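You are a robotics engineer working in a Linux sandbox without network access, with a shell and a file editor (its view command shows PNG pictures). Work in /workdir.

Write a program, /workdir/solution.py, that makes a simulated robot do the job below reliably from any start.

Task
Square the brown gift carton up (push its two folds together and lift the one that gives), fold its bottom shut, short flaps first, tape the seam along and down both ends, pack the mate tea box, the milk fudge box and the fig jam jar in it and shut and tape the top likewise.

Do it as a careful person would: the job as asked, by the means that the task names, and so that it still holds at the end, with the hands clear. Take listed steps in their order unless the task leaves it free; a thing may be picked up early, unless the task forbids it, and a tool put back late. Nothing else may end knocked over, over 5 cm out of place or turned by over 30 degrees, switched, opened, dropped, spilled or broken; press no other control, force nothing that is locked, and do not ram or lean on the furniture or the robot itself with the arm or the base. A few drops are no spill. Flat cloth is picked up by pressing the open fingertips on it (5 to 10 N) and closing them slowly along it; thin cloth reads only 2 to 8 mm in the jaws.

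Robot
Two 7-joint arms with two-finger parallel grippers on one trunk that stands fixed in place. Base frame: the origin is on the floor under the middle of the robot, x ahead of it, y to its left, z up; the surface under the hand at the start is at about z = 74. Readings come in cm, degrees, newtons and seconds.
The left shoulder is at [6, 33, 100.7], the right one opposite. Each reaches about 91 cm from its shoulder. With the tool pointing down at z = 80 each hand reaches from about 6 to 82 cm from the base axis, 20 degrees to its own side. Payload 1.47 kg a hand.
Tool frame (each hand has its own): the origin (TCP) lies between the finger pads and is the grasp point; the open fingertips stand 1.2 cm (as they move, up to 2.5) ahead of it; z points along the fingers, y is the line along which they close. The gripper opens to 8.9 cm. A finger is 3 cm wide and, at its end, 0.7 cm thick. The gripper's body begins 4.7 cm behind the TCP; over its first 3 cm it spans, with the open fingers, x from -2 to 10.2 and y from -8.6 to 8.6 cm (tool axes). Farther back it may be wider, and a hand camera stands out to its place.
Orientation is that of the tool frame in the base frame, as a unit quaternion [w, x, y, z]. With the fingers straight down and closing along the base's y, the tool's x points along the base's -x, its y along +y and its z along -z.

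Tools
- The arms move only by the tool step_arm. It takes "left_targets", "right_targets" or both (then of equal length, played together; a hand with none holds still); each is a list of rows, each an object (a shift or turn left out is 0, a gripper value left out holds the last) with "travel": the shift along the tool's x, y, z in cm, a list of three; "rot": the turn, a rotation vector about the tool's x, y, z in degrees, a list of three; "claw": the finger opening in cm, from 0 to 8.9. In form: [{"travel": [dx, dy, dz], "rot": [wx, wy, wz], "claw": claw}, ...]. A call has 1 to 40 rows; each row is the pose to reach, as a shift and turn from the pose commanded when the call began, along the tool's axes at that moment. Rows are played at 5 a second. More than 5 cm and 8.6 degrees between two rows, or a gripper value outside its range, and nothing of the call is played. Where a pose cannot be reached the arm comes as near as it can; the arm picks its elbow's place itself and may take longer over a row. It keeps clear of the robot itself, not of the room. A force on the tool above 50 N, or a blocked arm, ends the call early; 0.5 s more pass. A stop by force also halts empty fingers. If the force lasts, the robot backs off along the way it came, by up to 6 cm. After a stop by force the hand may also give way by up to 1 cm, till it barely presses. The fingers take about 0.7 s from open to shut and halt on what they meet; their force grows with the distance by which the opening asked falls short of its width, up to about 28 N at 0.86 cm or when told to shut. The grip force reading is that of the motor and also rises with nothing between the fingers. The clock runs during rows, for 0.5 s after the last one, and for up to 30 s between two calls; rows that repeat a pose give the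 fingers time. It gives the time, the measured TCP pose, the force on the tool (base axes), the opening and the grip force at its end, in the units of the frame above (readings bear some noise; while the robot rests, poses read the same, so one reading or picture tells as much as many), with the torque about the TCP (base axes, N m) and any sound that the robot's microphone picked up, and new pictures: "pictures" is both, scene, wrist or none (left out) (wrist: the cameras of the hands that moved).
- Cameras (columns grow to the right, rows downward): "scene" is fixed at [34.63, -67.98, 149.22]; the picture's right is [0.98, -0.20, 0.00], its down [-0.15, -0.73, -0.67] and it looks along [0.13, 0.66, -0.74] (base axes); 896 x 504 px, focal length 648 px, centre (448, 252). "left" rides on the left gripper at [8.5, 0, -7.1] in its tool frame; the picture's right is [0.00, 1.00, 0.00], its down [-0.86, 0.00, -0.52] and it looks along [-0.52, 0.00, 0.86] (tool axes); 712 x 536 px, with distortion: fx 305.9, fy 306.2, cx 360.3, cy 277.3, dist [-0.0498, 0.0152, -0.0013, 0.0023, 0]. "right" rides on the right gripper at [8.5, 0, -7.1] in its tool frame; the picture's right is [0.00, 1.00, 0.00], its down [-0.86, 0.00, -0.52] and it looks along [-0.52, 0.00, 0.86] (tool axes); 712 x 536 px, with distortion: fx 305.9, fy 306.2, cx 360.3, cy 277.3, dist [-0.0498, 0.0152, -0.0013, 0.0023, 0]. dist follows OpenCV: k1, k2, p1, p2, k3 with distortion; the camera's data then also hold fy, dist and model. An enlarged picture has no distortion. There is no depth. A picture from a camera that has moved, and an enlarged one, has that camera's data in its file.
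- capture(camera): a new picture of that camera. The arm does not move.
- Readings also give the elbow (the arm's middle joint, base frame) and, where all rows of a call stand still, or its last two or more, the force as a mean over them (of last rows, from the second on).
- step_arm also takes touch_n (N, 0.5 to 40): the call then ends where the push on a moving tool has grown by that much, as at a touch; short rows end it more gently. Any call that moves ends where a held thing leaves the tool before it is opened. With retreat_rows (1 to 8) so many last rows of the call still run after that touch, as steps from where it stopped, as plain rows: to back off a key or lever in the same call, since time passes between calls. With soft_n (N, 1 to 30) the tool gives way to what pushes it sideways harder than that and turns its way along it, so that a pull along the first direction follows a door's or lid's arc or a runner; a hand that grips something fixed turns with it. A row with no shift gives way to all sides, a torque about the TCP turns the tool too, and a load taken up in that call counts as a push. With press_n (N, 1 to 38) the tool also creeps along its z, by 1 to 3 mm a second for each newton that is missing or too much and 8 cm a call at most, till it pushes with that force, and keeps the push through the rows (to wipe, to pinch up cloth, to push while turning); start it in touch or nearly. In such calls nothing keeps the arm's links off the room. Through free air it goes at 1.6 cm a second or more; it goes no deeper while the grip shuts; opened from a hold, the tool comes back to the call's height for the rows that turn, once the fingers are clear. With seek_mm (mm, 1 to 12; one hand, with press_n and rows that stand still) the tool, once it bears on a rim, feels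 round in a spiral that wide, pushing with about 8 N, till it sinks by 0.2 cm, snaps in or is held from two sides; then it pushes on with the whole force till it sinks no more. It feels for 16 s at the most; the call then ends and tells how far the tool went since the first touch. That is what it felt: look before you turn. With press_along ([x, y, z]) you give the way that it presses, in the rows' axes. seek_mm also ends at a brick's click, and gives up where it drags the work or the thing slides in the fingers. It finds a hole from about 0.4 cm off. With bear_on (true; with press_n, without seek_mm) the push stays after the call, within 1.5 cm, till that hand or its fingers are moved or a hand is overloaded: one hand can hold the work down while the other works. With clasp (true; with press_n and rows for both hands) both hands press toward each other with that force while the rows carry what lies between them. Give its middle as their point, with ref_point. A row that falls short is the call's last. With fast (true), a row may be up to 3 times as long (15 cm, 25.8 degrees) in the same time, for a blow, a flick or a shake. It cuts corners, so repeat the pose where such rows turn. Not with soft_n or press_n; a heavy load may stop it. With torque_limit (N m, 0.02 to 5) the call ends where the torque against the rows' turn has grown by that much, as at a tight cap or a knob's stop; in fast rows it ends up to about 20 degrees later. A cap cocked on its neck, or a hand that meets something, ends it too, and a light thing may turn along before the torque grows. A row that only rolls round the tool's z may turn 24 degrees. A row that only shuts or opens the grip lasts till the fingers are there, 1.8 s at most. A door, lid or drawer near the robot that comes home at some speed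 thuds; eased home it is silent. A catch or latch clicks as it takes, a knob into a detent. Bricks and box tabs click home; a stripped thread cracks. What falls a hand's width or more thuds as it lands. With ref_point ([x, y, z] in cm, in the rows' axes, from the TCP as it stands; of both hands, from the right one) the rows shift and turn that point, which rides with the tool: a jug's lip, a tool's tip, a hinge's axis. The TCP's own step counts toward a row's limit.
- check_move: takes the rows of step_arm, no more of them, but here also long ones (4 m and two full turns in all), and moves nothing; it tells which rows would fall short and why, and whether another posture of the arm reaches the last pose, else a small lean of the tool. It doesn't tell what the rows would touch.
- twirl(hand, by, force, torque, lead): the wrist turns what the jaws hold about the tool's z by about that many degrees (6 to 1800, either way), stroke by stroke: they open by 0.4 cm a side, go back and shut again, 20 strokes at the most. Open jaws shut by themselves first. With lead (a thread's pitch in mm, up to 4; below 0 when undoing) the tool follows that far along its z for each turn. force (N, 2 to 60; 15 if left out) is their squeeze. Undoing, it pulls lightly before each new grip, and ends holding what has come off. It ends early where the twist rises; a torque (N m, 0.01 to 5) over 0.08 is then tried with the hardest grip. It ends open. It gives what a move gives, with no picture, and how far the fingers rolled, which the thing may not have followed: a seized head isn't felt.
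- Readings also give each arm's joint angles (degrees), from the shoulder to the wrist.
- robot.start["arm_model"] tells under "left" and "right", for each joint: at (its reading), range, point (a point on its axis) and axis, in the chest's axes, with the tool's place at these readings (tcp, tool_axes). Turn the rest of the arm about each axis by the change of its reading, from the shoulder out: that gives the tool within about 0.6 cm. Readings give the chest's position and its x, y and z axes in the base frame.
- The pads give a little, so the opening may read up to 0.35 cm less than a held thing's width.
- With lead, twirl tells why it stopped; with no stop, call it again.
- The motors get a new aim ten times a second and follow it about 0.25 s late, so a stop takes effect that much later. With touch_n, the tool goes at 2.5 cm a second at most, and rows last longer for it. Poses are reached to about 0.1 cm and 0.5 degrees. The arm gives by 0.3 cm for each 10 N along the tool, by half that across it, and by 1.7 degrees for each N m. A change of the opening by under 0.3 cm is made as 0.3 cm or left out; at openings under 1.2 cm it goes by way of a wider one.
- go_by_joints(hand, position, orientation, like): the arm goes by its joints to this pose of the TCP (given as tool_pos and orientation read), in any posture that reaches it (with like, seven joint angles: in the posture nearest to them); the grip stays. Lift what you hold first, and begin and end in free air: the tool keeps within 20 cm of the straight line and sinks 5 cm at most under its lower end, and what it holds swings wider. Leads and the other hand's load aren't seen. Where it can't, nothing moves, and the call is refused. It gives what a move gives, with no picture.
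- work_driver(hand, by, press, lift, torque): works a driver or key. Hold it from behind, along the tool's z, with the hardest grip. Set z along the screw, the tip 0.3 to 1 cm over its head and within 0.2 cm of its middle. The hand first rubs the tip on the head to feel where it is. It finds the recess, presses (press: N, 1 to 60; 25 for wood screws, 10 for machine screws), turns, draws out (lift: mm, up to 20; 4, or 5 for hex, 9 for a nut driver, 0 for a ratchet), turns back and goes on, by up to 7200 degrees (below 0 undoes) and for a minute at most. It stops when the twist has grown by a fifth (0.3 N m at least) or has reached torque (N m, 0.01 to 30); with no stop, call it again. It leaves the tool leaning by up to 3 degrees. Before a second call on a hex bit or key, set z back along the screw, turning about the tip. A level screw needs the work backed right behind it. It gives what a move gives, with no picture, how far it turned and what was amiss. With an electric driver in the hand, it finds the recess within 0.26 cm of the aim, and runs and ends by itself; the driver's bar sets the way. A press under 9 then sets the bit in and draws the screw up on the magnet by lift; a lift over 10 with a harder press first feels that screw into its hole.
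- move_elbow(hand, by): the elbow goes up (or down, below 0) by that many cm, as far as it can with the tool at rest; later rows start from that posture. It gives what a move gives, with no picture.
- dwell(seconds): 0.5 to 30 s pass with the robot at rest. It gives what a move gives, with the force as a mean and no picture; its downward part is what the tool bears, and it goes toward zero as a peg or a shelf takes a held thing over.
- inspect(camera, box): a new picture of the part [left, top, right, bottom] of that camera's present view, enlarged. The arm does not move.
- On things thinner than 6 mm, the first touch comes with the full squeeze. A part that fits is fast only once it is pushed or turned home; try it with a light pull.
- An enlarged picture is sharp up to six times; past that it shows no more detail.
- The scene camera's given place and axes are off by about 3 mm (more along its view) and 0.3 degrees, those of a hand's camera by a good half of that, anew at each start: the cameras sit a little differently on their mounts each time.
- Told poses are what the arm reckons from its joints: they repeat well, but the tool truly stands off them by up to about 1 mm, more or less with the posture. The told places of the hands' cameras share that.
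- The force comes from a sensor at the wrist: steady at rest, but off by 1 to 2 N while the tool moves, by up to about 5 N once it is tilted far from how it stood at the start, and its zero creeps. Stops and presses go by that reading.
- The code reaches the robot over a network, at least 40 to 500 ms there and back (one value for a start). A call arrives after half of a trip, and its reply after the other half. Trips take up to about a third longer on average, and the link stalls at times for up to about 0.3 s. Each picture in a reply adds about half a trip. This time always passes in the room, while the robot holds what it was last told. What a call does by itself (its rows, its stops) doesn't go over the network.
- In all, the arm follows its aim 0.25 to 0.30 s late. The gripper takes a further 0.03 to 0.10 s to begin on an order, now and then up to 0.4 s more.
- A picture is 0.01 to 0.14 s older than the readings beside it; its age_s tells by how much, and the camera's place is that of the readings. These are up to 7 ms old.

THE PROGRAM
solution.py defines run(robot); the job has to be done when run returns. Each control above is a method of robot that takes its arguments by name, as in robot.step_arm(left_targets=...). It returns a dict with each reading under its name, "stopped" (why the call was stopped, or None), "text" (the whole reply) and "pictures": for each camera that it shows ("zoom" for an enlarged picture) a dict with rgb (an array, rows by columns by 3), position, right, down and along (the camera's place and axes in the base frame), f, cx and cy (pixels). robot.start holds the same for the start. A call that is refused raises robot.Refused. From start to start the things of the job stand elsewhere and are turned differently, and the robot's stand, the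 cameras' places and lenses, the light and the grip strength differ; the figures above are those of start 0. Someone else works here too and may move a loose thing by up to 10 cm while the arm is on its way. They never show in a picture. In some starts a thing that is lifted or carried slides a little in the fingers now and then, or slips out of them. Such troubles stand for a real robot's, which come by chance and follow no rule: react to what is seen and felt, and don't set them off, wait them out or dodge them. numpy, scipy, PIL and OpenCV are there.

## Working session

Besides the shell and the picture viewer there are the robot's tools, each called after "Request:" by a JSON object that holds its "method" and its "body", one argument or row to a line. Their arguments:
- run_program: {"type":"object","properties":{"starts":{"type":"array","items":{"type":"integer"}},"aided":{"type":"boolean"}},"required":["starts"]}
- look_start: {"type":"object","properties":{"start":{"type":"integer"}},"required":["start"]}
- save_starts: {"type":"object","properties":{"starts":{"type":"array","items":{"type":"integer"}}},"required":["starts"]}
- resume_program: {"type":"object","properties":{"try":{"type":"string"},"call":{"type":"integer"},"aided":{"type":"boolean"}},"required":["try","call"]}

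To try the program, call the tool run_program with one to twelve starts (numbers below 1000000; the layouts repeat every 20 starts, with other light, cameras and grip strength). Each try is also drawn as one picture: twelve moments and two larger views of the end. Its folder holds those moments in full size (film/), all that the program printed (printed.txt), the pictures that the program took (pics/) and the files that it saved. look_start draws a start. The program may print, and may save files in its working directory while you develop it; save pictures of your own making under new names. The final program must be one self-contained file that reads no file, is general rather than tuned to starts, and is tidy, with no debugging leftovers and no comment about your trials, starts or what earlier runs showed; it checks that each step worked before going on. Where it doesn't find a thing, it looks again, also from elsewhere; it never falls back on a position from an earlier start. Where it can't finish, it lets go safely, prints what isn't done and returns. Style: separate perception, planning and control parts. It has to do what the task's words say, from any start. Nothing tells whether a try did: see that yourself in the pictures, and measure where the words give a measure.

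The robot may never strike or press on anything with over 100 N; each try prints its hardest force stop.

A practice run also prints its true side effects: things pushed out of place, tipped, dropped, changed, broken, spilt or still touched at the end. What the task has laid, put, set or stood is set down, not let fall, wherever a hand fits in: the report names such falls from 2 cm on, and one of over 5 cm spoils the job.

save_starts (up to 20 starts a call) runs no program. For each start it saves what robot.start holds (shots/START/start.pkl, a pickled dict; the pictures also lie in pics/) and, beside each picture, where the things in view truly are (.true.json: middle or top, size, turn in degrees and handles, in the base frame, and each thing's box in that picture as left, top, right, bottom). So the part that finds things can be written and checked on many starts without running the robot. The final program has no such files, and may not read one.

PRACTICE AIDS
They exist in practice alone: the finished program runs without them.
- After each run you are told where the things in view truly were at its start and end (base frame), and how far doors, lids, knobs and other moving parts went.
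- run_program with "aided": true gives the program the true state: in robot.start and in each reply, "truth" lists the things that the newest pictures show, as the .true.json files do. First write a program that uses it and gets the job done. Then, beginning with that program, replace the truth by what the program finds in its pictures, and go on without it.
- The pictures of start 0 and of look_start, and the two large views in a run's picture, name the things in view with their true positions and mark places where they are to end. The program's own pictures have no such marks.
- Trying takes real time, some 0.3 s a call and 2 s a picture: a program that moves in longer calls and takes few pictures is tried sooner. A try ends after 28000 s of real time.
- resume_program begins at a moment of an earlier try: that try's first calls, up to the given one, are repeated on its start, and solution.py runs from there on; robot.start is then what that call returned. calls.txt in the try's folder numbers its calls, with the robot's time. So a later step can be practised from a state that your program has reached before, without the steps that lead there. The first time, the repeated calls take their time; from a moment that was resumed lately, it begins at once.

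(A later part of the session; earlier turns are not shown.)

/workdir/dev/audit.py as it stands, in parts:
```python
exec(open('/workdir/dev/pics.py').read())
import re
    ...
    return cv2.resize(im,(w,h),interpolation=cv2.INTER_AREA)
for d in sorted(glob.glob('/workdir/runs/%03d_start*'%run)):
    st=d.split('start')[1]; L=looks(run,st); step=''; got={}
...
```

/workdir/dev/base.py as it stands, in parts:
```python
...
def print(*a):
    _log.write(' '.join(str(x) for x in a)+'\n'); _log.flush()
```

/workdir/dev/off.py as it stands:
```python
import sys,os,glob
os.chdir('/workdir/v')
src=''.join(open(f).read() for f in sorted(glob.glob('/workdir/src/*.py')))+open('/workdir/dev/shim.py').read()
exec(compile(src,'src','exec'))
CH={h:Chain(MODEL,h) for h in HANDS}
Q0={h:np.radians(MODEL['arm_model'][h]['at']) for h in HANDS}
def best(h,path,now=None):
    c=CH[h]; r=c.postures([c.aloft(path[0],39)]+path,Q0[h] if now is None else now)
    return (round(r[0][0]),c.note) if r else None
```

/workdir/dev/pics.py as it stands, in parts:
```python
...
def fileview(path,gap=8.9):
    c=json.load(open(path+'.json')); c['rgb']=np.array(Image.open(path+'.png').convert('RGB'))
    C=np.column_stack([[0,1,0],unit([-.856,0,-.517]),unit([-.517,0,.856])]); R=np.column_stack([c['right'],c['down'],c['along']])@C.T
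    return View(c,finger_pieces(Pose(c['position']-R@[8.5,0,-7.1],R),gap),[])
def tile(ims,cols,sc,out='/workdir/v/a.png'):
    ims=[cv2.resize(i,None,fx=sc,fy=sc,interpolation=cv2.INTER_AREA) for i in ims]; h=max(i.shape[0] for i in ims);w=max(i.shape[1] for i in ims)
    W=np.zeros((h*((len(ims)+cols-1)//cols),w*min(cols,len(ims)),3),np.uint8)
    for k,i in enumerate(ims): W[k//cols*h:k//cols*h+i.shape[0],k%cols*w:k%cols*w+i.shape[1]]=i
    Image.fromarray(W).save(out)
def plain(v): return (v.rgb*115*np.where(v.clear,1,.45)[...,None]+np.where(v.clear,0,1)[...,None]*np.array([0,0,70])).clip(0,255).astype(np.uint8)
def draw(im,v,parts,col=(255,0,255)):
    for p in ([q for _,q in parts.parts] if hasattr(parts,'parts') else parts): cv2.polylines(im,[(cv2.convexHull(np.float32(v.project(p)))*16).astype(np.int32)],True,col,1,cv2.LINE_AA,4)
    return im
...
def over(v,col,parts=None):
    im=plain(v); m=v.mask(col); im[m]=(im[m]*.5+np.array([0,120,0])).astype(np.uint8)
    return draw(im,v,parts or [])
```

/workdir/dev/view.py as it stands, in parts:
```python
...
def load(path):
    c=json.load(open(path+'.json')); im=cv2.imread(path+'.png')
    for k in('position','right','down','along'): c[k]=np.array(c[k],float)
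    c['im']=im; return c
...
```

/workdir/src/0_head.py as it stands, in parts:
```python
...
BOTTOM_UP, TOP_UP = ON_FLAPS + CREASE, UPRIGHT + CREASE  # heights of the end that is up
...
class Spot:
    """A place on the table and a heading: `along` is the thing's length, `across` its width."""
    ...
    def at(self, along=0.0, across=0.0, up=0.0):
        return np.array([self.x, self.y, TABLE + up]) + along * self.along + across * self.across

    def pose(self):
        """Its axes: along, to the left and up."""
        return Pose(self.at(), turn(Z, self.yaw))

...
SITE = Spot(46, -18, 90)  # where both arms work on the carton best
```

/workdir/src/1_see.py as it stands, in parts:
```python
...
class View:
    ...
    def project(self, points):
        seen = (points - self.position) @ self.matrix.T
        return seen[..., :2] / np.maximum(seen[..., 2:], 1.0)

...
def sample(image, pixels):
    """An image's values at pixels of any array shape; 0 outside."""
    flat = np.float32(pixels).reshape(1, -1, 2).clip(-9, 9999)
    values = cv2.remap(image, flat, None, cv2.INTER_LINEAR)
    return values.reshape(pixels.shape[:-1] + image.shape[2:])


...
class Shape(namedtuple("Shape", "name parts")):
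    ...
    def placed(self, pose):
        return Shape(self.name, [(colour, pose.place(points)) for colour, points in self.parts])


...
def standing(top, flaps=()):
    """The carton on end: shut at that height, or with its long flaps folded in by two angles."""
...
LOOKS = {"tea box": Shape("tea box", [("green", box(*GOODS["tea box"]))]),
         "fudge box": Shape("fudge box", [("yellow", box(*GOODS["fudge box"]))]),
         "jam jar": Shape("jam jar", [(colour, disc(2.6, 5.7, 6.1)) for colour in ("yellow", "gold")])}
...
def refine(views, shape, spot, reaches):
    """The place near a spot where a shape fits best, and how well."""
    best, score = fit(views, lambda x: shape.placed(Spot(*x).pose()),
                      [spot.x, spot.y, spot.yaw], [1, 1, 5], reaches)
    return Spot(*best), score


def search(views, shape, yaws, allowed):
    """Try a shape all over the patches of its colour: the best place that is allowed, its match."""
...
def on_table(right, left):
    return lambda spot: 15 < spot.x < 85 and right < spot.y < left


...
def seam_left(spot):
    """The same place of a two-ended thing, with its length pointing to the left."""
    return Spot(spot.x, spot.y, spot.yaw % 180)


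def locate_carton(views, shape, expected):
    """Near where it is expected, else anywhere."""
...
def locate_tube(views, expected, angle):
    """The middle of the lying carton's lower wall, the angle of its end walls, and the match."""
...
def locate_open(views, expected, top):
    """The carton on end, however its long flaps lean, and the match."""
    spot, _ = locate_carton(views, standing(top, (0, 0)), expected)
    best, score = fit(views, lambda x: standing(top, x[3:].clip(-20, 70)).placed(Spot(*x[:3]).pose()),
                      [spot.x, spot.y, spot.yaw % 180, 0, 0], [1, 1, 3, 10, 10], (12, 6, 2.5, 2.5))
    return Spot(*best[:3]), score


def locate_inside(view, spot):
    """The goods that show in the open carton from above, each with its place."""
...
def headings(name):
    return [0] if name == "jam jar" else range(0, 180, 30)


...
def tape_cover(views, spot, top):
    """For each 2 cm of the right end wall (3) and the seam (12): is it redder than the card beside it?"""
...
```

```bash
cd /workdir; cat > dev/audit2.py <<'EOF'
# audit of FINAL-build runs from the saved pictures: python3 dev/audit2.py RUN [starts...]
exec(open('/workdir/dev/pics.py').read())
run=int(sys.argv[1]); rows=[]
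def crop(v,pts,w=300,h=236):
    p=v.project(pts); a=np.maximum(p.min(0).astype(int)-8,0); b=p.max(0).astype(int)+8
    im=(v.rgb*105).clip(0,255).astype(np.uint8)[a[1]:b[1],a[0]:b[0]]
    return cv2.resize(im,(w,h),interpolation=cv2.INTER_CUBIC)
for d in sorted(glob.glob('/workdir/runs/%03d_start*'%run),key=lambda d:int(d.split('start')[1])):
    st=d.split('start')[1]
    if len(sys.argv)>2 and st not in sys.argv[2:]: continue
    P=[(int(f.split('/')[-1].split('_')[0]),f.split('_')[-1][:-4],f[:-4]) for f in glob.glob(d+'/pics/*.png')]
    P=sorted(p for p in P if p[0]>0)
    ev=[];i=0
    while i<len(P):
        if P[i][1]=='left' and i+1<len(P) and P[i+1][1]=='right' and P[i+1][0]==P[i][0]+1: ev.append(('B',P[i][2],P[i+1][2])); i+=2
        else: ev.append((P[i][1][0].upper(),P[i][2])); i+=1
    s=''.join(e[0] for e in ev)
    firstL=s.index('L'); lastR=s.rindex('R',0,firstL); b=ev[lastR+1]; inside=ev[s.rindex('L')][1]
    vs=[fileview(p) for p in b[1:]]; sp,sc=locate_carton(vs,standing(BOTTOM_UP),SITE)
    ims=[crop(v,standing(BOTTOM_UP).placed(sp.pose()).parts[0][1]) for v in vs]
    cb=tape_cover(vs,seam_left(sp),BOTTOM_UP); cb2=tape_cover(vs,Spot(sp.x,sp.y,sp.yaw%180+180),BOTTOM_UP)
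    v=fileview(inside); sp2,sc2=refine([v],standing(TOP_UP,(0,0)),sp,(12,6,2.5))
    ims.append(crop(v,standing(TOP_UP).placed(sp2.pose()).parts[0][1]))
    best=max(((locate_carton([fileview(e[1])],standing(TOP_UP),sp),e[1]) for e in ev[-3:-1] if e[0]=='R'),key=lambda o:o[0][1])
    v=fileview(best[1]); ims.append(crop(v,standing(TOP_UP).placed(best[0][0].pose()).parts[0][1]))
    ct=tape_cover([v],seam_left(best[0][0]),TOP_UP)
    f=lambda c:''.join('#' if x else '.' for x in c)
    print(st,'bottom',f(cb),f(cb2[:3]),'top(right wall+seam)',f(ct),'inside',list(locate_inside(fileview(inside),sp2)))
    cv2.putText(ims[0],st,(2,16),0,0.6,(255,255,0),2); rows+=ims
tile(rows,4,1)
EOF
python3 dev/audit2.py 48 61 62 64 65 68 69; cp v/a.png v/au1.png; python3 dev/audit2.py 48 70 71 72 73 74 75; cp v/a.png v/au2.png
```

```text
61 bottom ############### ### top(right wall+seam) ##############. inside ['tea box', 'fudge box', 'jam jar']
62 bottom ############### ### top(right wall+seam) ##############. inside ['tea box', 'fudge box', 'jam jar']
64 bottom ############### ### top(right wall+seam) ##############. inside ['tea box', 'fudge box', 'jam jar']
65 bottom ############### ### top(right wall+seam) ##############. inside ['tea box', 'fudge box', 'jam jar']
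70 bottom ############### ### top(right wall+seam) ##############. inside ['tea box', 'fudge box', 'jam jar']
71 bottom ############### ### top(right wall+seam) ##############. inside ['tea box', 'fudge box', 'jam jar']
72 bottom ############### ### top(right wall+seam) ##############. inside ['tea box', 'fudge box', 'jam jar']Traceback (most recent call last):
  File "/workdir/dev/audit2.py", line 18, in <module>
    firstL=s.index('L'); lastR=s.rindex('R',0,firstL); b=ev[lastR+1]; inside=ev[s.rindex('L')][1]
                               ~~~~~~~~^^^^^^^^^^^^^^
ValueError: substring not found
Traceback (most recent call last):
  File "/workdir/dev/audit2.py", line 18, in <module>
    firstL=s.index('L'); lastR=s.rindex('R',0,firstL); b=ev[lastR+1]; inside=ev[s.rindex('L')][1]
                               ~~~~~~~~^^^^^^^^^^^^^^
ValueError: substring not found
```

```bash
cd /workdir; sed -i "s/P\[i+1\]\[0\]==P\[i\]\[0\]+1/P[i+1][0]<=P[i][0]+2/; s/firstL=s.index('L');/firstL=s.index('LLL');/" dev/audit2.py; ls runs/048_start68/pics | grep png | head -24 | tr '\n' ' '; echo; python3 dev/audit2.py 48 61 62 64 65 68 69; cp v/a.png v/au1.png; python3 dev/audit2.py 48 70 71 72 73 74 75; cp v/a.png v/au2.png
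```

```text
000_left.png 000_right.png 000_scene.png 013_left.png 014_right.png 025_left.png 026_right.png 061_left.png 062_right.png 063_left.png 064_right.png 103_left.png 104_right.png 141_left.png 142_right.png 143_left.png 145_right.png 195_right.png 196_right.png 202_right.png 206_right.png 210_right.png 237_right.png 239_right.png 
61 bottom ############### ### top(right wall+seam) ##############. inside ['tea box', 'fudge box', 'jam jar']
62 bottom ############### ### top(right wall+seam) ##############. inside ['tea box', 'fudge box', 'jam jar']
64 bottom ############### ### top(right wall+seam) ##############. inside ['tea box', 'fudge box', 'jam jar']
65 bottom ############### ### top(right wall+seam) ##############. inside ['tea box', 'fudge box', 'jam jar']
68 bottom ############### ### top(right wall+seam) ##############. inside ['tea box', 'fudge box', 'jam jar']
69 bottom ############### ### top(right wall+seam) ##############. inside ['tea box', 'fudge box', 'jam jar']
70 bottom ############### ### top(right wall+seam) ##############. inside ['tea box', 'fudge box', 'jam jar']
71 bottom ############### ### top(right wall+seam) ##############. inside ['tea box', 'fudge box', 'jam jar']
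72 bottom ############### ### top(right wall+seam) ##############. inside ['tea box', 'fudge box', 'jam jar']
73 bottom ############### ### top(right wall+seam) ##############. inside ['tea box', 'fudge box', 'jam jar']
74 bottom ############### ### top(right wall+seam) ##############. inside ['tea box', 'fudge box', 'jam jar']
75 bottom ############### ### top(right wall+seam) #############.. inside ['tea box', 'fudge box', 'jam jar']
```

View /workdir/v/au1.png

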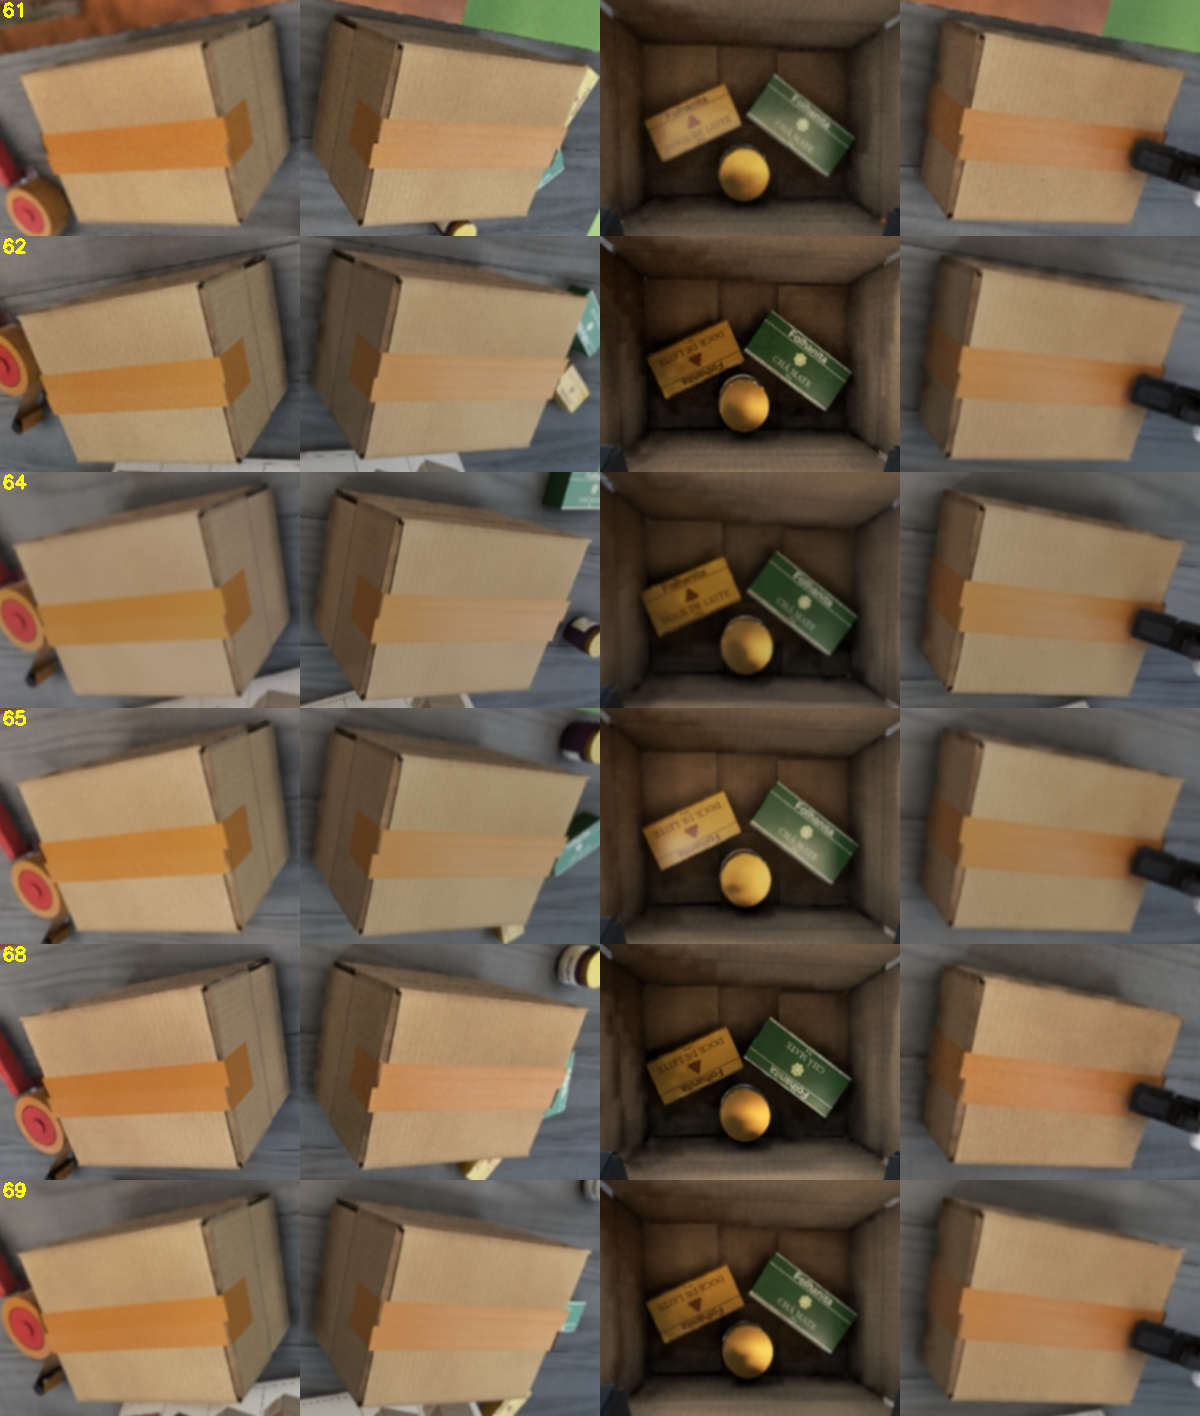

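View /workdir/v/au2.png

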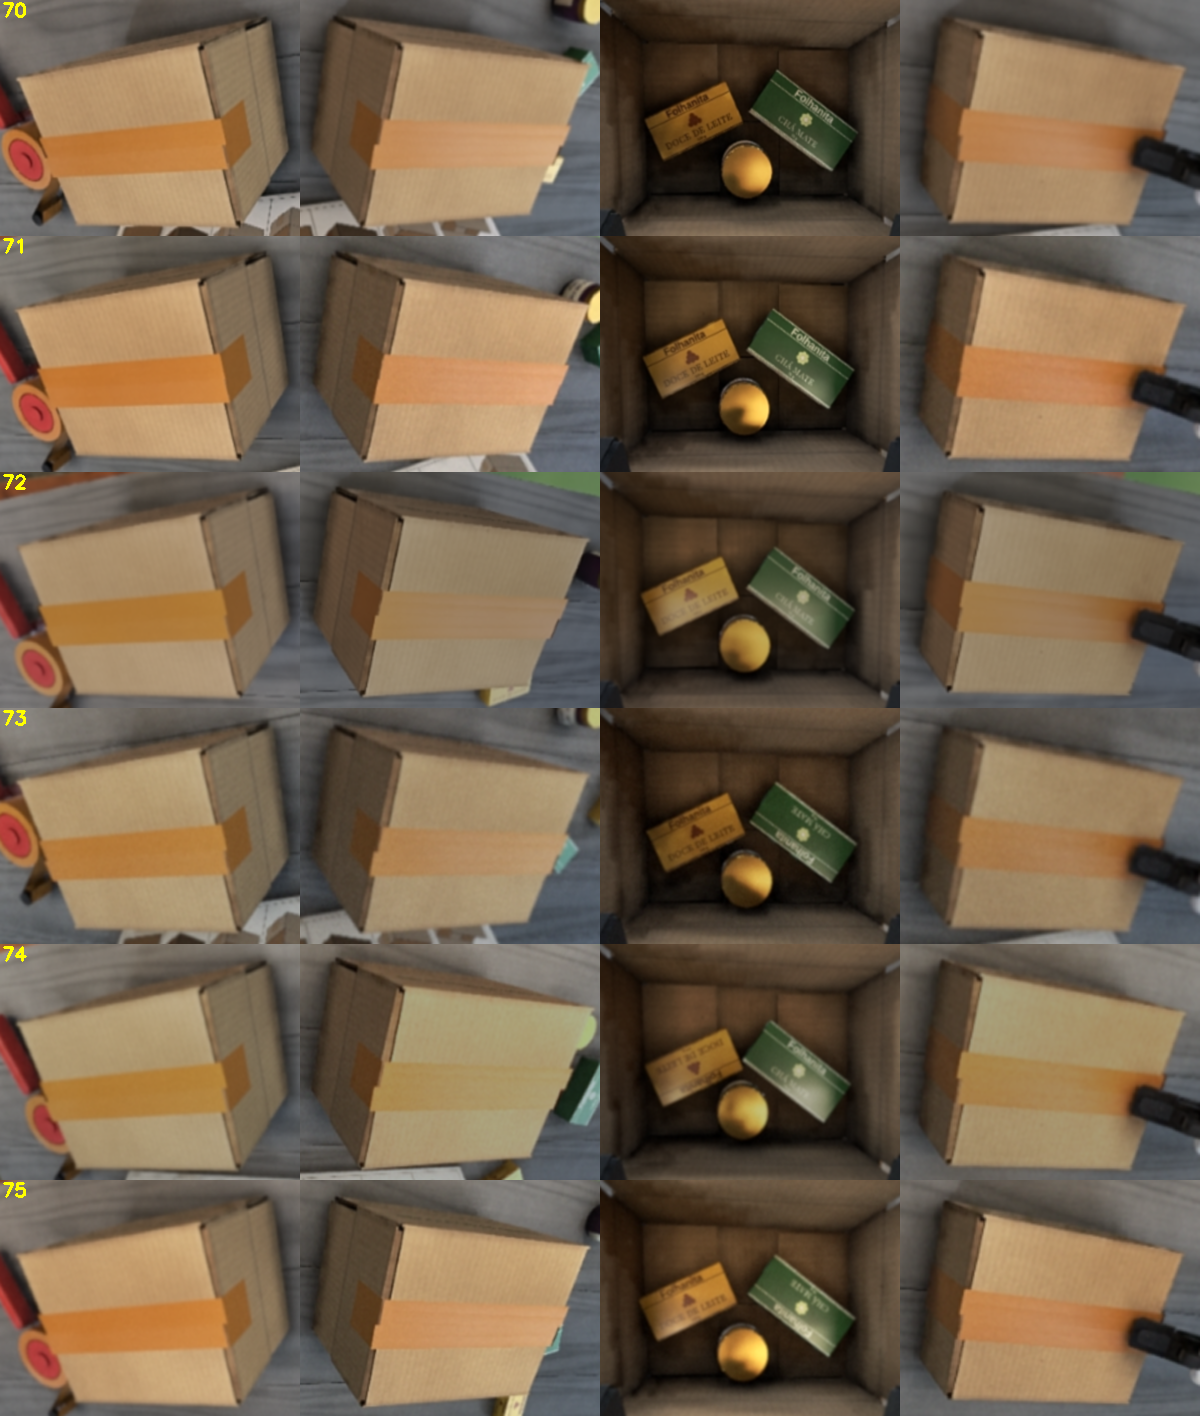

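```bash
cd /workdir; cat > dev/audit3.py <<'EOF'
# the top's LEFT end (last two-camera look) and the final film frame
exec(open('/workdir/dev/pics.py').read())
run=int(sys.argv[1]); rows=[]
for d in sorted(glob.glob('/workdir/runs/%03d_start*'%run),key=lambda d:int(d.split('start')[1])):
    st=d.split('start')[1]
    f=sorted(glob.glob(d+'/pics/*_left.png'),key=lambda f:int(f.split('/')[-1].split('_')[0]))[-1][:-4]
    v=fileview(f); sp,sc=locate_carton([v],standing(TOP_UP),SITE)
    p=v.project(standing(TOP_UP).placed(sp.pose()).parts[0][1]); a=np.maximum(p.min(0).astype(int)-8,0); b=p.max(0).astype(int)+8
    im=cv2.resize((v.rgb*105).clip(0,255).astype(np.uint8)[a[1]:b[1],a[0]:b[0]],(220,170),interpolation=cv2.INTER_CUBIC)
    cv2.putText(im,st,(2,16),0,0.6,(255,255,0),2); rows.append(im)
    print(st,''.join('#' if x else '.' for x in tape_cover([v],Spot(sp.x,sp.y,sp.yaw%180+180),TOP_UP)))
tile(rows,6,1)
EOF
python3 dev/audit3.py 48; for s in 61 62 71 73 74 75; do echo "== $s"; cat runs/048_start$s/printed.txt; ls runs/048_start$s/pics | grep png | sed 's/_left.png/L/; s/_right.png/R/' | tr '\n' ' '; echo; done
```

```text
61 ###########....
62 ###########....
64 ###########....
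65 ############...
68 ###########....
69 ###########....
70 ###########....
71 ###########....
72 ###########....
73 ###########....
74 ###########....
75 ###########....
== 61
Trying to pack the fudge box: the fingers came down on the fudge box
The job is done.
000L 000R 000_scene.png 013L 014R 025L 026R 061L 062R 063L 064R 103L 104R 143L 144R 145L 146R 196R 197R 203R 207R 211R 238R 240R 243R 254R 257R 263L 264R 297L 298R 332L 333R 367L 368R 376R 377R 382R 386R 390R 416R 418R 420R 431R 434R 440L 441R 476L 477R 478L 479R 512L 513R 519L 525L 531L 550L 551L 557L 562L 572L 579L 584L 603L 604L 610L 616L 622L 627L 648L 654L 655R 701R 702R 707R 711R 715R 740R 742R 744R 755R 758R 764L 765R 798L 799R 831L 832R 865L 866R 874R 875R 880R 884R 888R 913R 915R 917R 927R 931R 
== 62
Trying to turn it round and tape the bottom's other half: a move was stopped: stopped in row 3 (left hand): the held thing left the tool; the commanded pose is now the measured one
The job is done.
000L 000R 000_scene.png 013L 014R 025L 026R 061L 062R 063L 064R 103L 104R 143L 144R 145L 146R 196R 197R 203R 207R 211R 238R 241R 243R 254R 257R 263L 264R 301L 302R 336L 337R 371L 372R 405L 406R 414R 415R 420R 424R 428R 454R 456R 458R 469R 472R 478L 479R 513L 514R 515L 516R 551L 552R 558L 564L 569L 588L 589L 595L 601L 619L 621L 627L 632L 653L 659L 660R 706R 707R 712R 716R 719R 745R 747R 749R 759R 762R 769L 770R 801L 802R 835L 836R 869L 870R 878R 879R 884R 888R 891R 917R 919R 921R 931R 934R 
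== 71
Trying to pack the tea box: a move was stopped: stopped in row 4 (left hand): the held thing left the tool; the commanded pose is now the measured one
Trying to pack the jam jar: the jam jar is not in the hand
The job is done.
000L 000R 000_scene.png 013L 014R 025L 026R 059L 060R 061L 062R 099L 100R 137L 138R 139L 140R 191R 192R 198R 202R 206R 233R 235R 238R 249R 252R 258L 259R 292L 293R 327L 328R 361L 362R 370R 371R 376R 380R 384R 410R 412R 414R 425R 428R 434L 435R 468L 469R 471L 472R 505L 506R 512L 518L 523L 536L 542L 547L 566L 567L 573L 579L 597L 598L 605L 610L 621L 628L 633L 655L 661L 662R 707R 708R 714R 718R 721R 747R 749R 751R 761R 764R 770L 771R 803L 804R 836L 837R 868L 869R 877R 878R 884R 888R 891R 916R 918R 921R 931R 934R 
== 73
Trying to pack the fudge box: the fudge box is not in the hand
The job is done.
000L 000R 000_scene.png 013L 014R 025L 027R 062L 063R 064L 065R 104L 105R 144L 145R 146L 147R 197R 198R 204R 208R 212R 239R 241R 244R 255R 258R 264L 265R 298L 299R 333L 334R 367L 368R 376R 377R 382R 387R 390R 416R 418R 421R 431R 434R 441L 442R 476L 477R 478L 479R 513L 514R 521L 527L 533L 538L 558L 559L 565L 571L 583L 589L 594L 613L 614L 620L 627L 632L 653L 659L 660R 706R 707R 712R 716R 719R 745R 747R 749R 759R 762R 768L 769R 801L 802R 835L 836R 869L 870R 878R 879R 884R 888R 891R 917R 919R 921R 931R 934R 
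== 74
The job is done.
000L 000R 000_scene.png 013L 014R 025L 026R 061L 062R 075L 076R 089L 090R 127L 128R 140L 141R 153L 154R 201L 202R 203L 204R 254R 255R 260R 265R 268R 295R 298R 300R 311R 314R 320L 321R 354L 355R 366L 367R 411L 412R 445L 446R 454R 455R 461R 465R 468R 494R 496R 499R 509R 512R 518L 519R 553L 554R 555L 556R 589L 590R 596L 602L 608L 627L 628L 634L 640L 645L 665L 666L 672L 678L 684L 704L 711L 712R 757R 758R 763R 767R 771R 796R 798R 800R 811R 814R 820L 821R 853L 854R 885L 886R 918L 919R 927R 928R 933R 937R 941R 966R 968R 970R 980R 984R 
== 75
Trying to pack the fudge box: the fingers came down on the fudge box
The job is done.
000L 000R 000_scene.png 013L 014R 026L 027R 063L 064R 065L 067R 105L 106R 143L 144R 145L 146R 197R 198R 204R 208R 212R 239R 242R 244R 255R 258R 264L 265R 298L 299R 334L 335R 368L 369R 378R 379R 384R 388R 391R 418R 420R 422R 433R 436R 442L 443R 478L 479R 480L 481R 514L 515R 521L 527L 533L 551L 552L 559L 564L 577L 584L 589L 608L 609L 615L 620L 641L 647L 648R 694R 695R 700R 704R 707R 733R 735R 737R 747R 750R 757L 758R 789L 790R 823L 824R 857L 858R 866R 867R 872R 876R 879R 905R 907R 909R 919R 922R 
```

View /workdir/v/a.png

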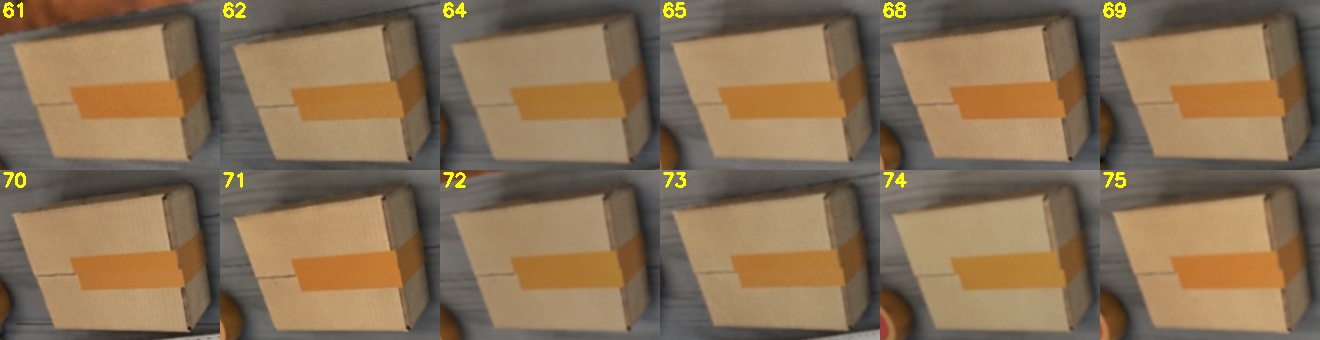

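```bash
cd /workdir; cat > /tmp/c74.py <<'EOF'
exec(open('/workdir/dev/pics.py').read())
d='/workdir/runs/048_start74/pics/'
ims=[]
for (a,b),loc in (((61,62),lambda vs:locate_tube(vs,SITE,88)),((75,76),lambda vs:locate_tube(vs,SITE,88)),((89,90),lambda vs:locate_tube(vs,SITE,88)),((127,128),lambda vs:locate_tube(vs,SITE,88)),((140,141),lambda vs:locate_tube(vs,SITE,88)),((153,154),lambda vs:locate_tube(vs,SITE,88)),((201,202),lambda vs:locate_open(vs,SITE,BOTTOM_UP)),((354,355),lambda vs:locate_carton(vs,standing(BOTTOM_UP),SITE)),((366,367),lambda vs:locate_carton(vs,standing(BOTTOM_UP),SITE)),((518,519),lambda vs:locate_carton(vs,standing(BOTTOM_UP),SITE))):
    vs=[fileview(d+'%03d_left'%a),fileview(d+'%03d_right'%b)]
    r=loc(vs); sp=r[0][0] if isinstance(r[0],tuple) else r[0]
    print(a,round(r[1],3),round(sp.x,2),round(sp.y,2),round(sp.yaw,1),r[0][1] if isinstance(r[0],tuple) else '')
    if a in (61,354): ims+=[cv2.imread(d+'%03d_left.png'%a)[...,::-1],over(vs[0],'card'),over(vs[1],'card')]
tile(ims,3,0.6)
EOF
python3 /tmp/c74.py
```

```text
61 0.57 49.09 -16.69 95.3 88.29132501769405
75 0.645 49.1 -16.73 95.6 87.17150426492705
89 0.643 49.08 -16.64 95.3 87.15275598699158
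127 0.579 45.93 -14.04 89.3 87.68791040655327
140 0.568 45.95 -14.06 90.0 87.89227018489711
153 0.695 45.9 -13.91 89.9 87.89639997335645
201 0.76 46.08 -14.75 89.4 
354 0.555 45.9 -15.03 150.3 
366 0.625 45.9 -15.11 150.5 
518 0.736 46.3 -14.84 91.7 
```

View /workdir/v/a.png

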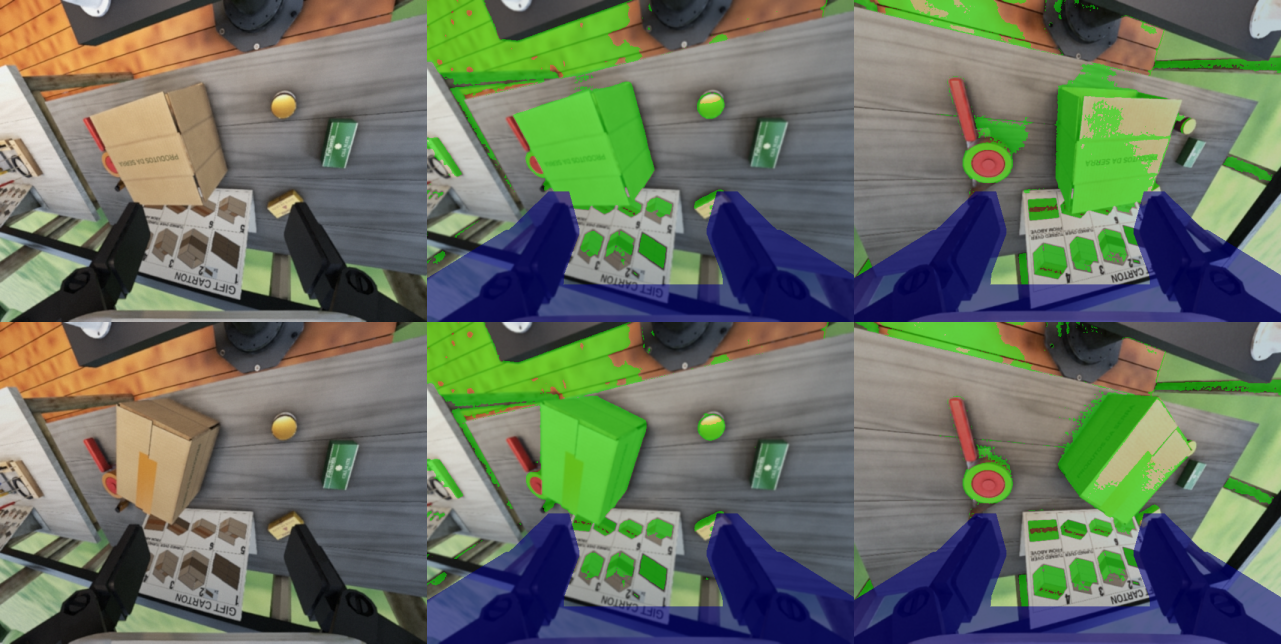

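```bash
cd /workdir; cat dev/off.py; cat dev/margins.py; cat > /tmp/c74b.py <<'EOF'
exec(open('/workdir/dev/pics.py').read())
import re
# hue / sat / value of the top face and of an end wall in the right and left views of the finished bottom
for d in sorted(glob.glob('/workdir/runs/048_start*')):
    P=sorted((int(f.split('/')[-1].split('_')[0]),f[:-4]) for f in glob.glob(d+'/pics/*_left.png'))
    n,f=P[-1]; g=[x for x in (d+'/pics/%03d_right'%(n+k) for k in (1,2)) if glob.glob(x+'.png')][0]
    vs=[fileview(f),fileview(g)]; sp,sc=locate_carton(vs,standing(TOP_UP),SITE); sp=seam_left(sp)
    pts=np.array([sp.at(a,c,TOP_UP) for a in np.arange(-10,10.1,1) for c in (-7,-6,-5,-4,4,5,6,7)])
    out=d[-2:]+' %.2f'%sc
    for v,name in zip(vs,(f,g)):
        h=sample(v.hsv,v.project(pts)); raw=np.array(Image.open(name+'.png').convert('RGB')); 
        c=json.load(open(name+'.json')); K=np.array([[c['f'],0,c['cx']],[0,c['fy'],c['cy']],[0,0,1]]); raw=cv2.undistort(raw,K,np.array(c['dist'],float))
        r=np.median(sample(raw,v.project(pts)),0); grey=r/np.median(sample(v.rgb,v.project(pts)),0)
        out+=' | hue %2.0f..%2.0f sat %.2f..%.2f val %.2f raw %s grey %s'%(*np.percentile(h[:,0],[5,95]),*np.percentile(h[:,1],[5,95]),np.median(h[:,2]),r.astype(int),grey.astype(int))
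    print(out)
EOF
python3 /tmp/c74b.py; ls runs/046_start52; nproc; free -g
```

```text
import sys,os,glob
os.chdir('/workdir/v')
src=''.join(open(f).read() for f in sorted(glob.glob('/workdir/src/*.py')))+open('/workdir/dev/shim.py').read()
exec(compile(src,'src','exec'))
CH={h:Chain(MODEL,h) for h in HANDS}
Q0={h:np.radians(MODEL['arm_model'][h]['at']) for h in HANDS}
def best(h,path,now=None):
    c=CH[h]; r=c.postures([c.aloft(path[0],39)]+path,Q0[h] if now is None else now)
    return (round(r[0][0]),c.note) if r else None
import glob,re,sys,numpy as np,collections
np.set_printoptions(precision=2,suppress=True,linewidth=170)
R=collections.defaultdict(list)
for d in sorted(glob.glob('/workdir/runs/%s_start*'%sys.argv[1])):
    step='';k=0
    for a in open(d+'/log.txt'):
        if a.startswith('=='): step=re.sub(r' t\d+ call.*','',a[3:]).strip()[:22]; k=0
        m=re.match(r'\s+#\d+ ([a-z 0-9-]+?) (\(.*?\)|None) +(\S.*?)?\s*\[([-\d. ]+)\] err',a)
        if m:
            sc=np.array(list(map(float,m[4].split()))); name=m[1]
            if name=='carton':
                key=(step,len(sc),int(sc.argmax())); R[key].append((sc.max(),sc.max()-np.sort(sc)[-2] if len(sc)>1 else 1,d[-2:]))
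                if m[3] and step.startswith('square') and float(m[3])>30: R['angle'].append((float(m[3]),-float(m[3]),d[-2:]))
            elif name.startswith('inside'): R[(name,'in' if sc[0]>0.58 else 'out')].append((sc[0],-sc[0],d[-2:]))
            else: R[name].append((sc[0],-sc[0],d[-2:]))
        m=re.match(r'\s+squeezed (\S+) (\S+)',a)
        if m: R['sq '+step].append((float(m[1]),-float(m[2]),d[-2:]))
        m=re.match(r'\s+put (-?[\d.]+)$',a)
        if m: R['put '+step].append((float(m[1]),-float(m[1]),d[-2:]))
        m=re.match(r'\s+pushes \[(.*?)\] (\S+)',a)
        if m:
            p=list(map(float,m[1].split(',')))
            if len(p)>6: R['push'].append((min(p[1:4]+p[5:]),-max(p),d[-2:]))
        m=re.match(r'\s+shear 30 \[(.*?)\] \[(.*?)\]',a)
        if m:
            f=np.linalg.norm((np.array(m[1].split(),float)-np.array(m[2].split(),float))[:2])/2; R['shear30 '+('hi' if f>22 else 'lo')].append((f,-f,d[-2:]))
for k,v in R.items():
    a=sorted(v)[:3]; b=sorted(v,key=lambda x:x[1])[:3]
    print(k,len(v),'|',*['%.2f(%s)'%(x[0],x[2]) for x in a],'|',*['%.2f(%s)'%(x[1],x[2]) for x in b])
61 0.81 | hue 32..35 sat 0.39..0.44 val 1.75 raw [200 159 117] grey [114 112 115] | hue 33..37 sat 0.35..0.41 val 1.70 raw [188 151 110] grey [110 106 104]
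62 0.82 | hue 34..36 sat 0.35..0.40 val 1.64 raw [202 170 126] grey [123 122 122] | hue 35..37 sat 0.31..0.37 val 1.63 raw [221 196 145] grey [135 138 134]
64 0.85 | hue 34..35 sat 0.31..0.37 val 1.55 raw [218 201 165] grey [140 151 161] | hue 35..36 sat 0.29..0.35 val 1.51 raw [202 179 145] grey [133 136 142]
65 0.83 | hue 34..35 sat 0.34..0.40 val 1.71 raw [208 184 141] grey [121 127 131] | hue 36..38 sat 0.31..0.37 val 1.57 raw [206 180 136] grey [131 132 130]
68 0.82 | hue 31..33 sat 0.38..0.43 val 1.71 raw [167 146 115] grey [ 97 105 113] | hue 31..34 sat 0.37..0.42 val 1.75 raw [202 161 119] grey [115 113 113]
69 0.84 | hue 32..35 sat 0.38..0.43 val 1.72 raw [203 165 124] grey [118 117 121] | hue 33..36 sat 0.35..0.40 val 1.70 raw [205 167 122] grey [120 117 116]
70 0.83 | hue 31..34 sat 0.38..0.43 val 1.72 raw [182 158 115] grey [106 113 113] | hue 32..35 sat 0.35..0.40 val 1.73 raw [191 163 119] grey [110 113 111]
71 0.86 | hue 32..33 sat 0.40..0.44 val 1.80 raw [186 154 115] grey [103 106 111] | hue 31..33 sat 0.37..0.41 val 1.87 raw [180 151 115] grey [ 96  99 102]
72 0.83 | hue 34..35 sat 0.32..0.38 val 1.59 raw [224 194 158] grey [141 143 155] | hue 36..37 sat 0.28..0.34 val 1.45 raw [214 187 152] grey [147 146 151]
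73 0.83 | hue 34..37 sat 0.34..0.39 val 1.63 raw [197 160 117] grey [120 115 112] | hue 35..39 sat 0.31..0.37 val 1.59 raw [219 183 135] grey [137 132 130]
74 0.61 | hue 37..39 sat 0.32..0.36 val 1.68 raw [209 181 137] grey [124 123 124] | hue 47..64 sat 0.23..0.31 val 1.58 raw [254 230 167] grey [160 148 144]
75 0.83 | hue 32..35 sat 0.40..0.45 val 1.84 raw [217 170 120] grey [117 114 114] | hue 32..35 sat 0.38..0.43 val 1.85 raw [180 148 108] grey [97 97 98]
calls.txt
film
film.png
log.txt
looks00.pkl
looks01.pkl
looks02.pkl
looks03.pkl
pics
printed.txt
solution.py
2
               total        used        free      shared  buff/cache   available
Mem:               3           0           3           0           0           3
Swap:              0           0           0
```

```bash
cd /workdir; cat > /tmp/expo.py <<'EOF'
import glob,json,numpy as np,cv2,sys
from PIL import Image
R={}
for f in glob.glob('/workdir/runs/*/pics/000_left.png')+glob.glob('/workdir/runs/*/pics/000_right.png')+glob.glob('/workdir/shots/*/pics/*_left.png')+glob.glob('/workdir/shots/*/pics/*_right.png'):
    st=f.split('/')[3].split('start')[-1]; run=f.split('/')[3][:3]
    if '/runs/' in f and int(run)<43: continue
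    if '/runs/' in f and int(run) in (44,47): continue
    rgb=cv2.GaussianBlur(np.array(Image.open(f).convert('RGB')).astype(np.float32),(0,0),1)[:300]
    _,s,v=cv2.cvtColor(rgb,cv2.COLOR_RGB2HSV).transpose(2,0,1)
    p=(s<.22)&(v>45)&(v<215); R[int(st),f.split('_')[-1][0]]=np.median(rgb[p],0)
A=np.array(list(R.values())); print(len(A)); 
for c in range(3): print('rgb'[c],np.percentile(A[:,c],[0,5,25,50,75,95,100]).round())
print('r/g',np.percentile(A[:,0]/A[:,1],[0,5,50,95,100]).round(3),'b/g',np.percentile(A[:,2]/A[:,1],[0,5,50,95,100]).round(3))
for k in sorted(R,key=lambda k:-R[k][0])[:12]: print(k,R[k].round())
for k in sorted(R,key=lambda k:R[k][0])[:5]: print(k,R[k].round())
print(R.get((74,'r')))
EOF
python3 /tmp/expo.py; ls shots; ls shots/3 shots/3/pics; du -sh runs shots; df -h /workdir | tail -1
```

```text
136
r [ 67.  87. 106. 116. 127. 145. 175.]
g [ 70.  91. 110. 119. 130. 145. 175.]
b [ 74.  94. 111. 122. 132. 150. 179.]
r/g [0.903 0.913 0.972 1.036 1.129] b/g [0.921 0.952 1.023 1.094 1.119]
(74, 'r') [175. 155. 143.]
(46, 'r') [170. 175. 179.]
(17, 'r') [167. 168. 168.]
(54, 'r') [158. 166. 177.]
(44, 'r') [148. 145. 138.]
(11, 'r') [148. 140. 129.]
(37, 'r') [145. 151. 151.]
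(29, 'r') [145. 130. 124.]
(5, 'r') [143. 134. 132.]
(35, 'l') [142. 152. 161.]
(0, 'r') [137. 142. 135.]
(35, 'r') [137. 142. 143.]
(67, 'l') [67. 70. 74.]
(39, 'r') [78. 79. 83.]
(68, 'l') [81. 89. 97.]
(13, 'l') [83. 87. 89.]
(21, 'r') [86. 88. 93.]
[174.71237 154.75177 143.1912 ]
0
1
10
11
12
13
14
15
16
17
18
19
2
3
4
5
6
7
8
9
shots/3:
pics
start.pkl

shots/3/pics:
000_left.json
000_left.png
000_left.true.json
000_right.json
000_right.png
000_right.true.json
000_scene.json
000_scene.png
000_scene.true.json
6.2G	runs
104M	shots
/dev/vda        252G  7.8G   74G  10% /
```

```bash
cd /workdir; cat > /tmp/retry.py <<'EOF'
exec(open('/workdir/dev/pics.py').read())
ims=[]
for st,name,ns in ((61,'fudge box',(557,562,579,584)),(75,'fudge box',(559,564,584,589)),(73,'fudge box',(565,571,589,594)),(71,'tea box',(518,523,542,547)),(71,'jam jar',(605,610,628,633))):
    out='%d %s:'%(st,name)
    for n in ns:
        v=fileview('/workdir/runs/048_start%d/pics/%03d_left'%(st,n))
        sp,sc=search([v],LOOKS[name],headings(name),on_table(-5,50))
        out+='  #%d (%.1f %.1f %.0f) %.2f'%(n,sp.x,sp.y,sp.yaw%180,sc) if sp else '  #%d none'%n
        im=plain(v)
        if sp: draw(im,v,LOOKS[name].placed(sp.pose()))
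        cv2.putText(im,'%d #%d'%(st,n),(5,30),0,1,(255,255,0),2); ims.append(im)
    print(out)
tile(ims,4,0.42)
EOF
python3 /tmp/retry.py; sed -n 270,305p runs/048_start62/calls.txt | tr '\n' ';'
```

```text
61 fudge box:  #557 (46.8 13.6 161) 0.86  #562 (46.5 13.6 161) 0.89  #579 (48.5 7.3 164) 0.84  #584 (48.3 7.4 162) 0.89
75 fudge box:  #559 (67.4 12.7 9) 0.85  #564 (67.6 13.1 8) 0.88  #584 (63.0 5.7 11) 0.85  #589 (63.2 6.1 11) 0.89
73 fudge box:  #565 (41.3 27.9 162) 0.80  #571 (41.3 28.0 162) 0.88  #589 (33.3 33.6 162) 0.84  #594 (33.3 33.7 161) 0.88
71 tea box:  #518 (42.8 26.6 136) 0.84  #523 (27.4 33.8 90) 0.41  #542 (42.4 26.4 138) 0.86  #547 (42.8 26.5 140) 0.70
71 jam jar:  #605 (38.4 14.3 1) 0.89  #610 (39.3 13.9 6) 0.66  #628 (43.6 6.6 3) 0.86  #633 (43.7 6.6 13) 0.74
270 473.4 s step_arm;271 475.1 s step_arm;272 476.3 s step_arm;273 477.6 s step_arm;274 478.8 s step_arm;275 479.9 s step_arm;276 480.9 s step_arm;277 483.5 s step_arm;278 484.5 s step_arm;279 486.7 s step_arm;280 488.1 s step_arm;281 489.2 s step_arm;282 490.4 s step_arm;283 491.9 s step_arm;284 496.5 s go_by_joints;285 496.6 s check_move;286 497.4 s step_arm;287 498.7 s step_arm;288 500.9 s step_arm;289 507.5 s go_by_joints;290 507.6 s check_move;291 509.0 s step_arm;292 510.3 s step_arm;293 510.4 s capture;294 510.6 s capture;295 511.7 s step_arm;296 514.1 s go_by_joints;297 514.2 s check_move;298 516.9 s step_arm;299 517.7 s step_arm;300 523.1 s go_by_joints;301 523.2 s check_move;302 525.5 s step_arm;303 527.3 s step_arm;304 529.8 s step_arm;305 531.0 s step_arm;
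```

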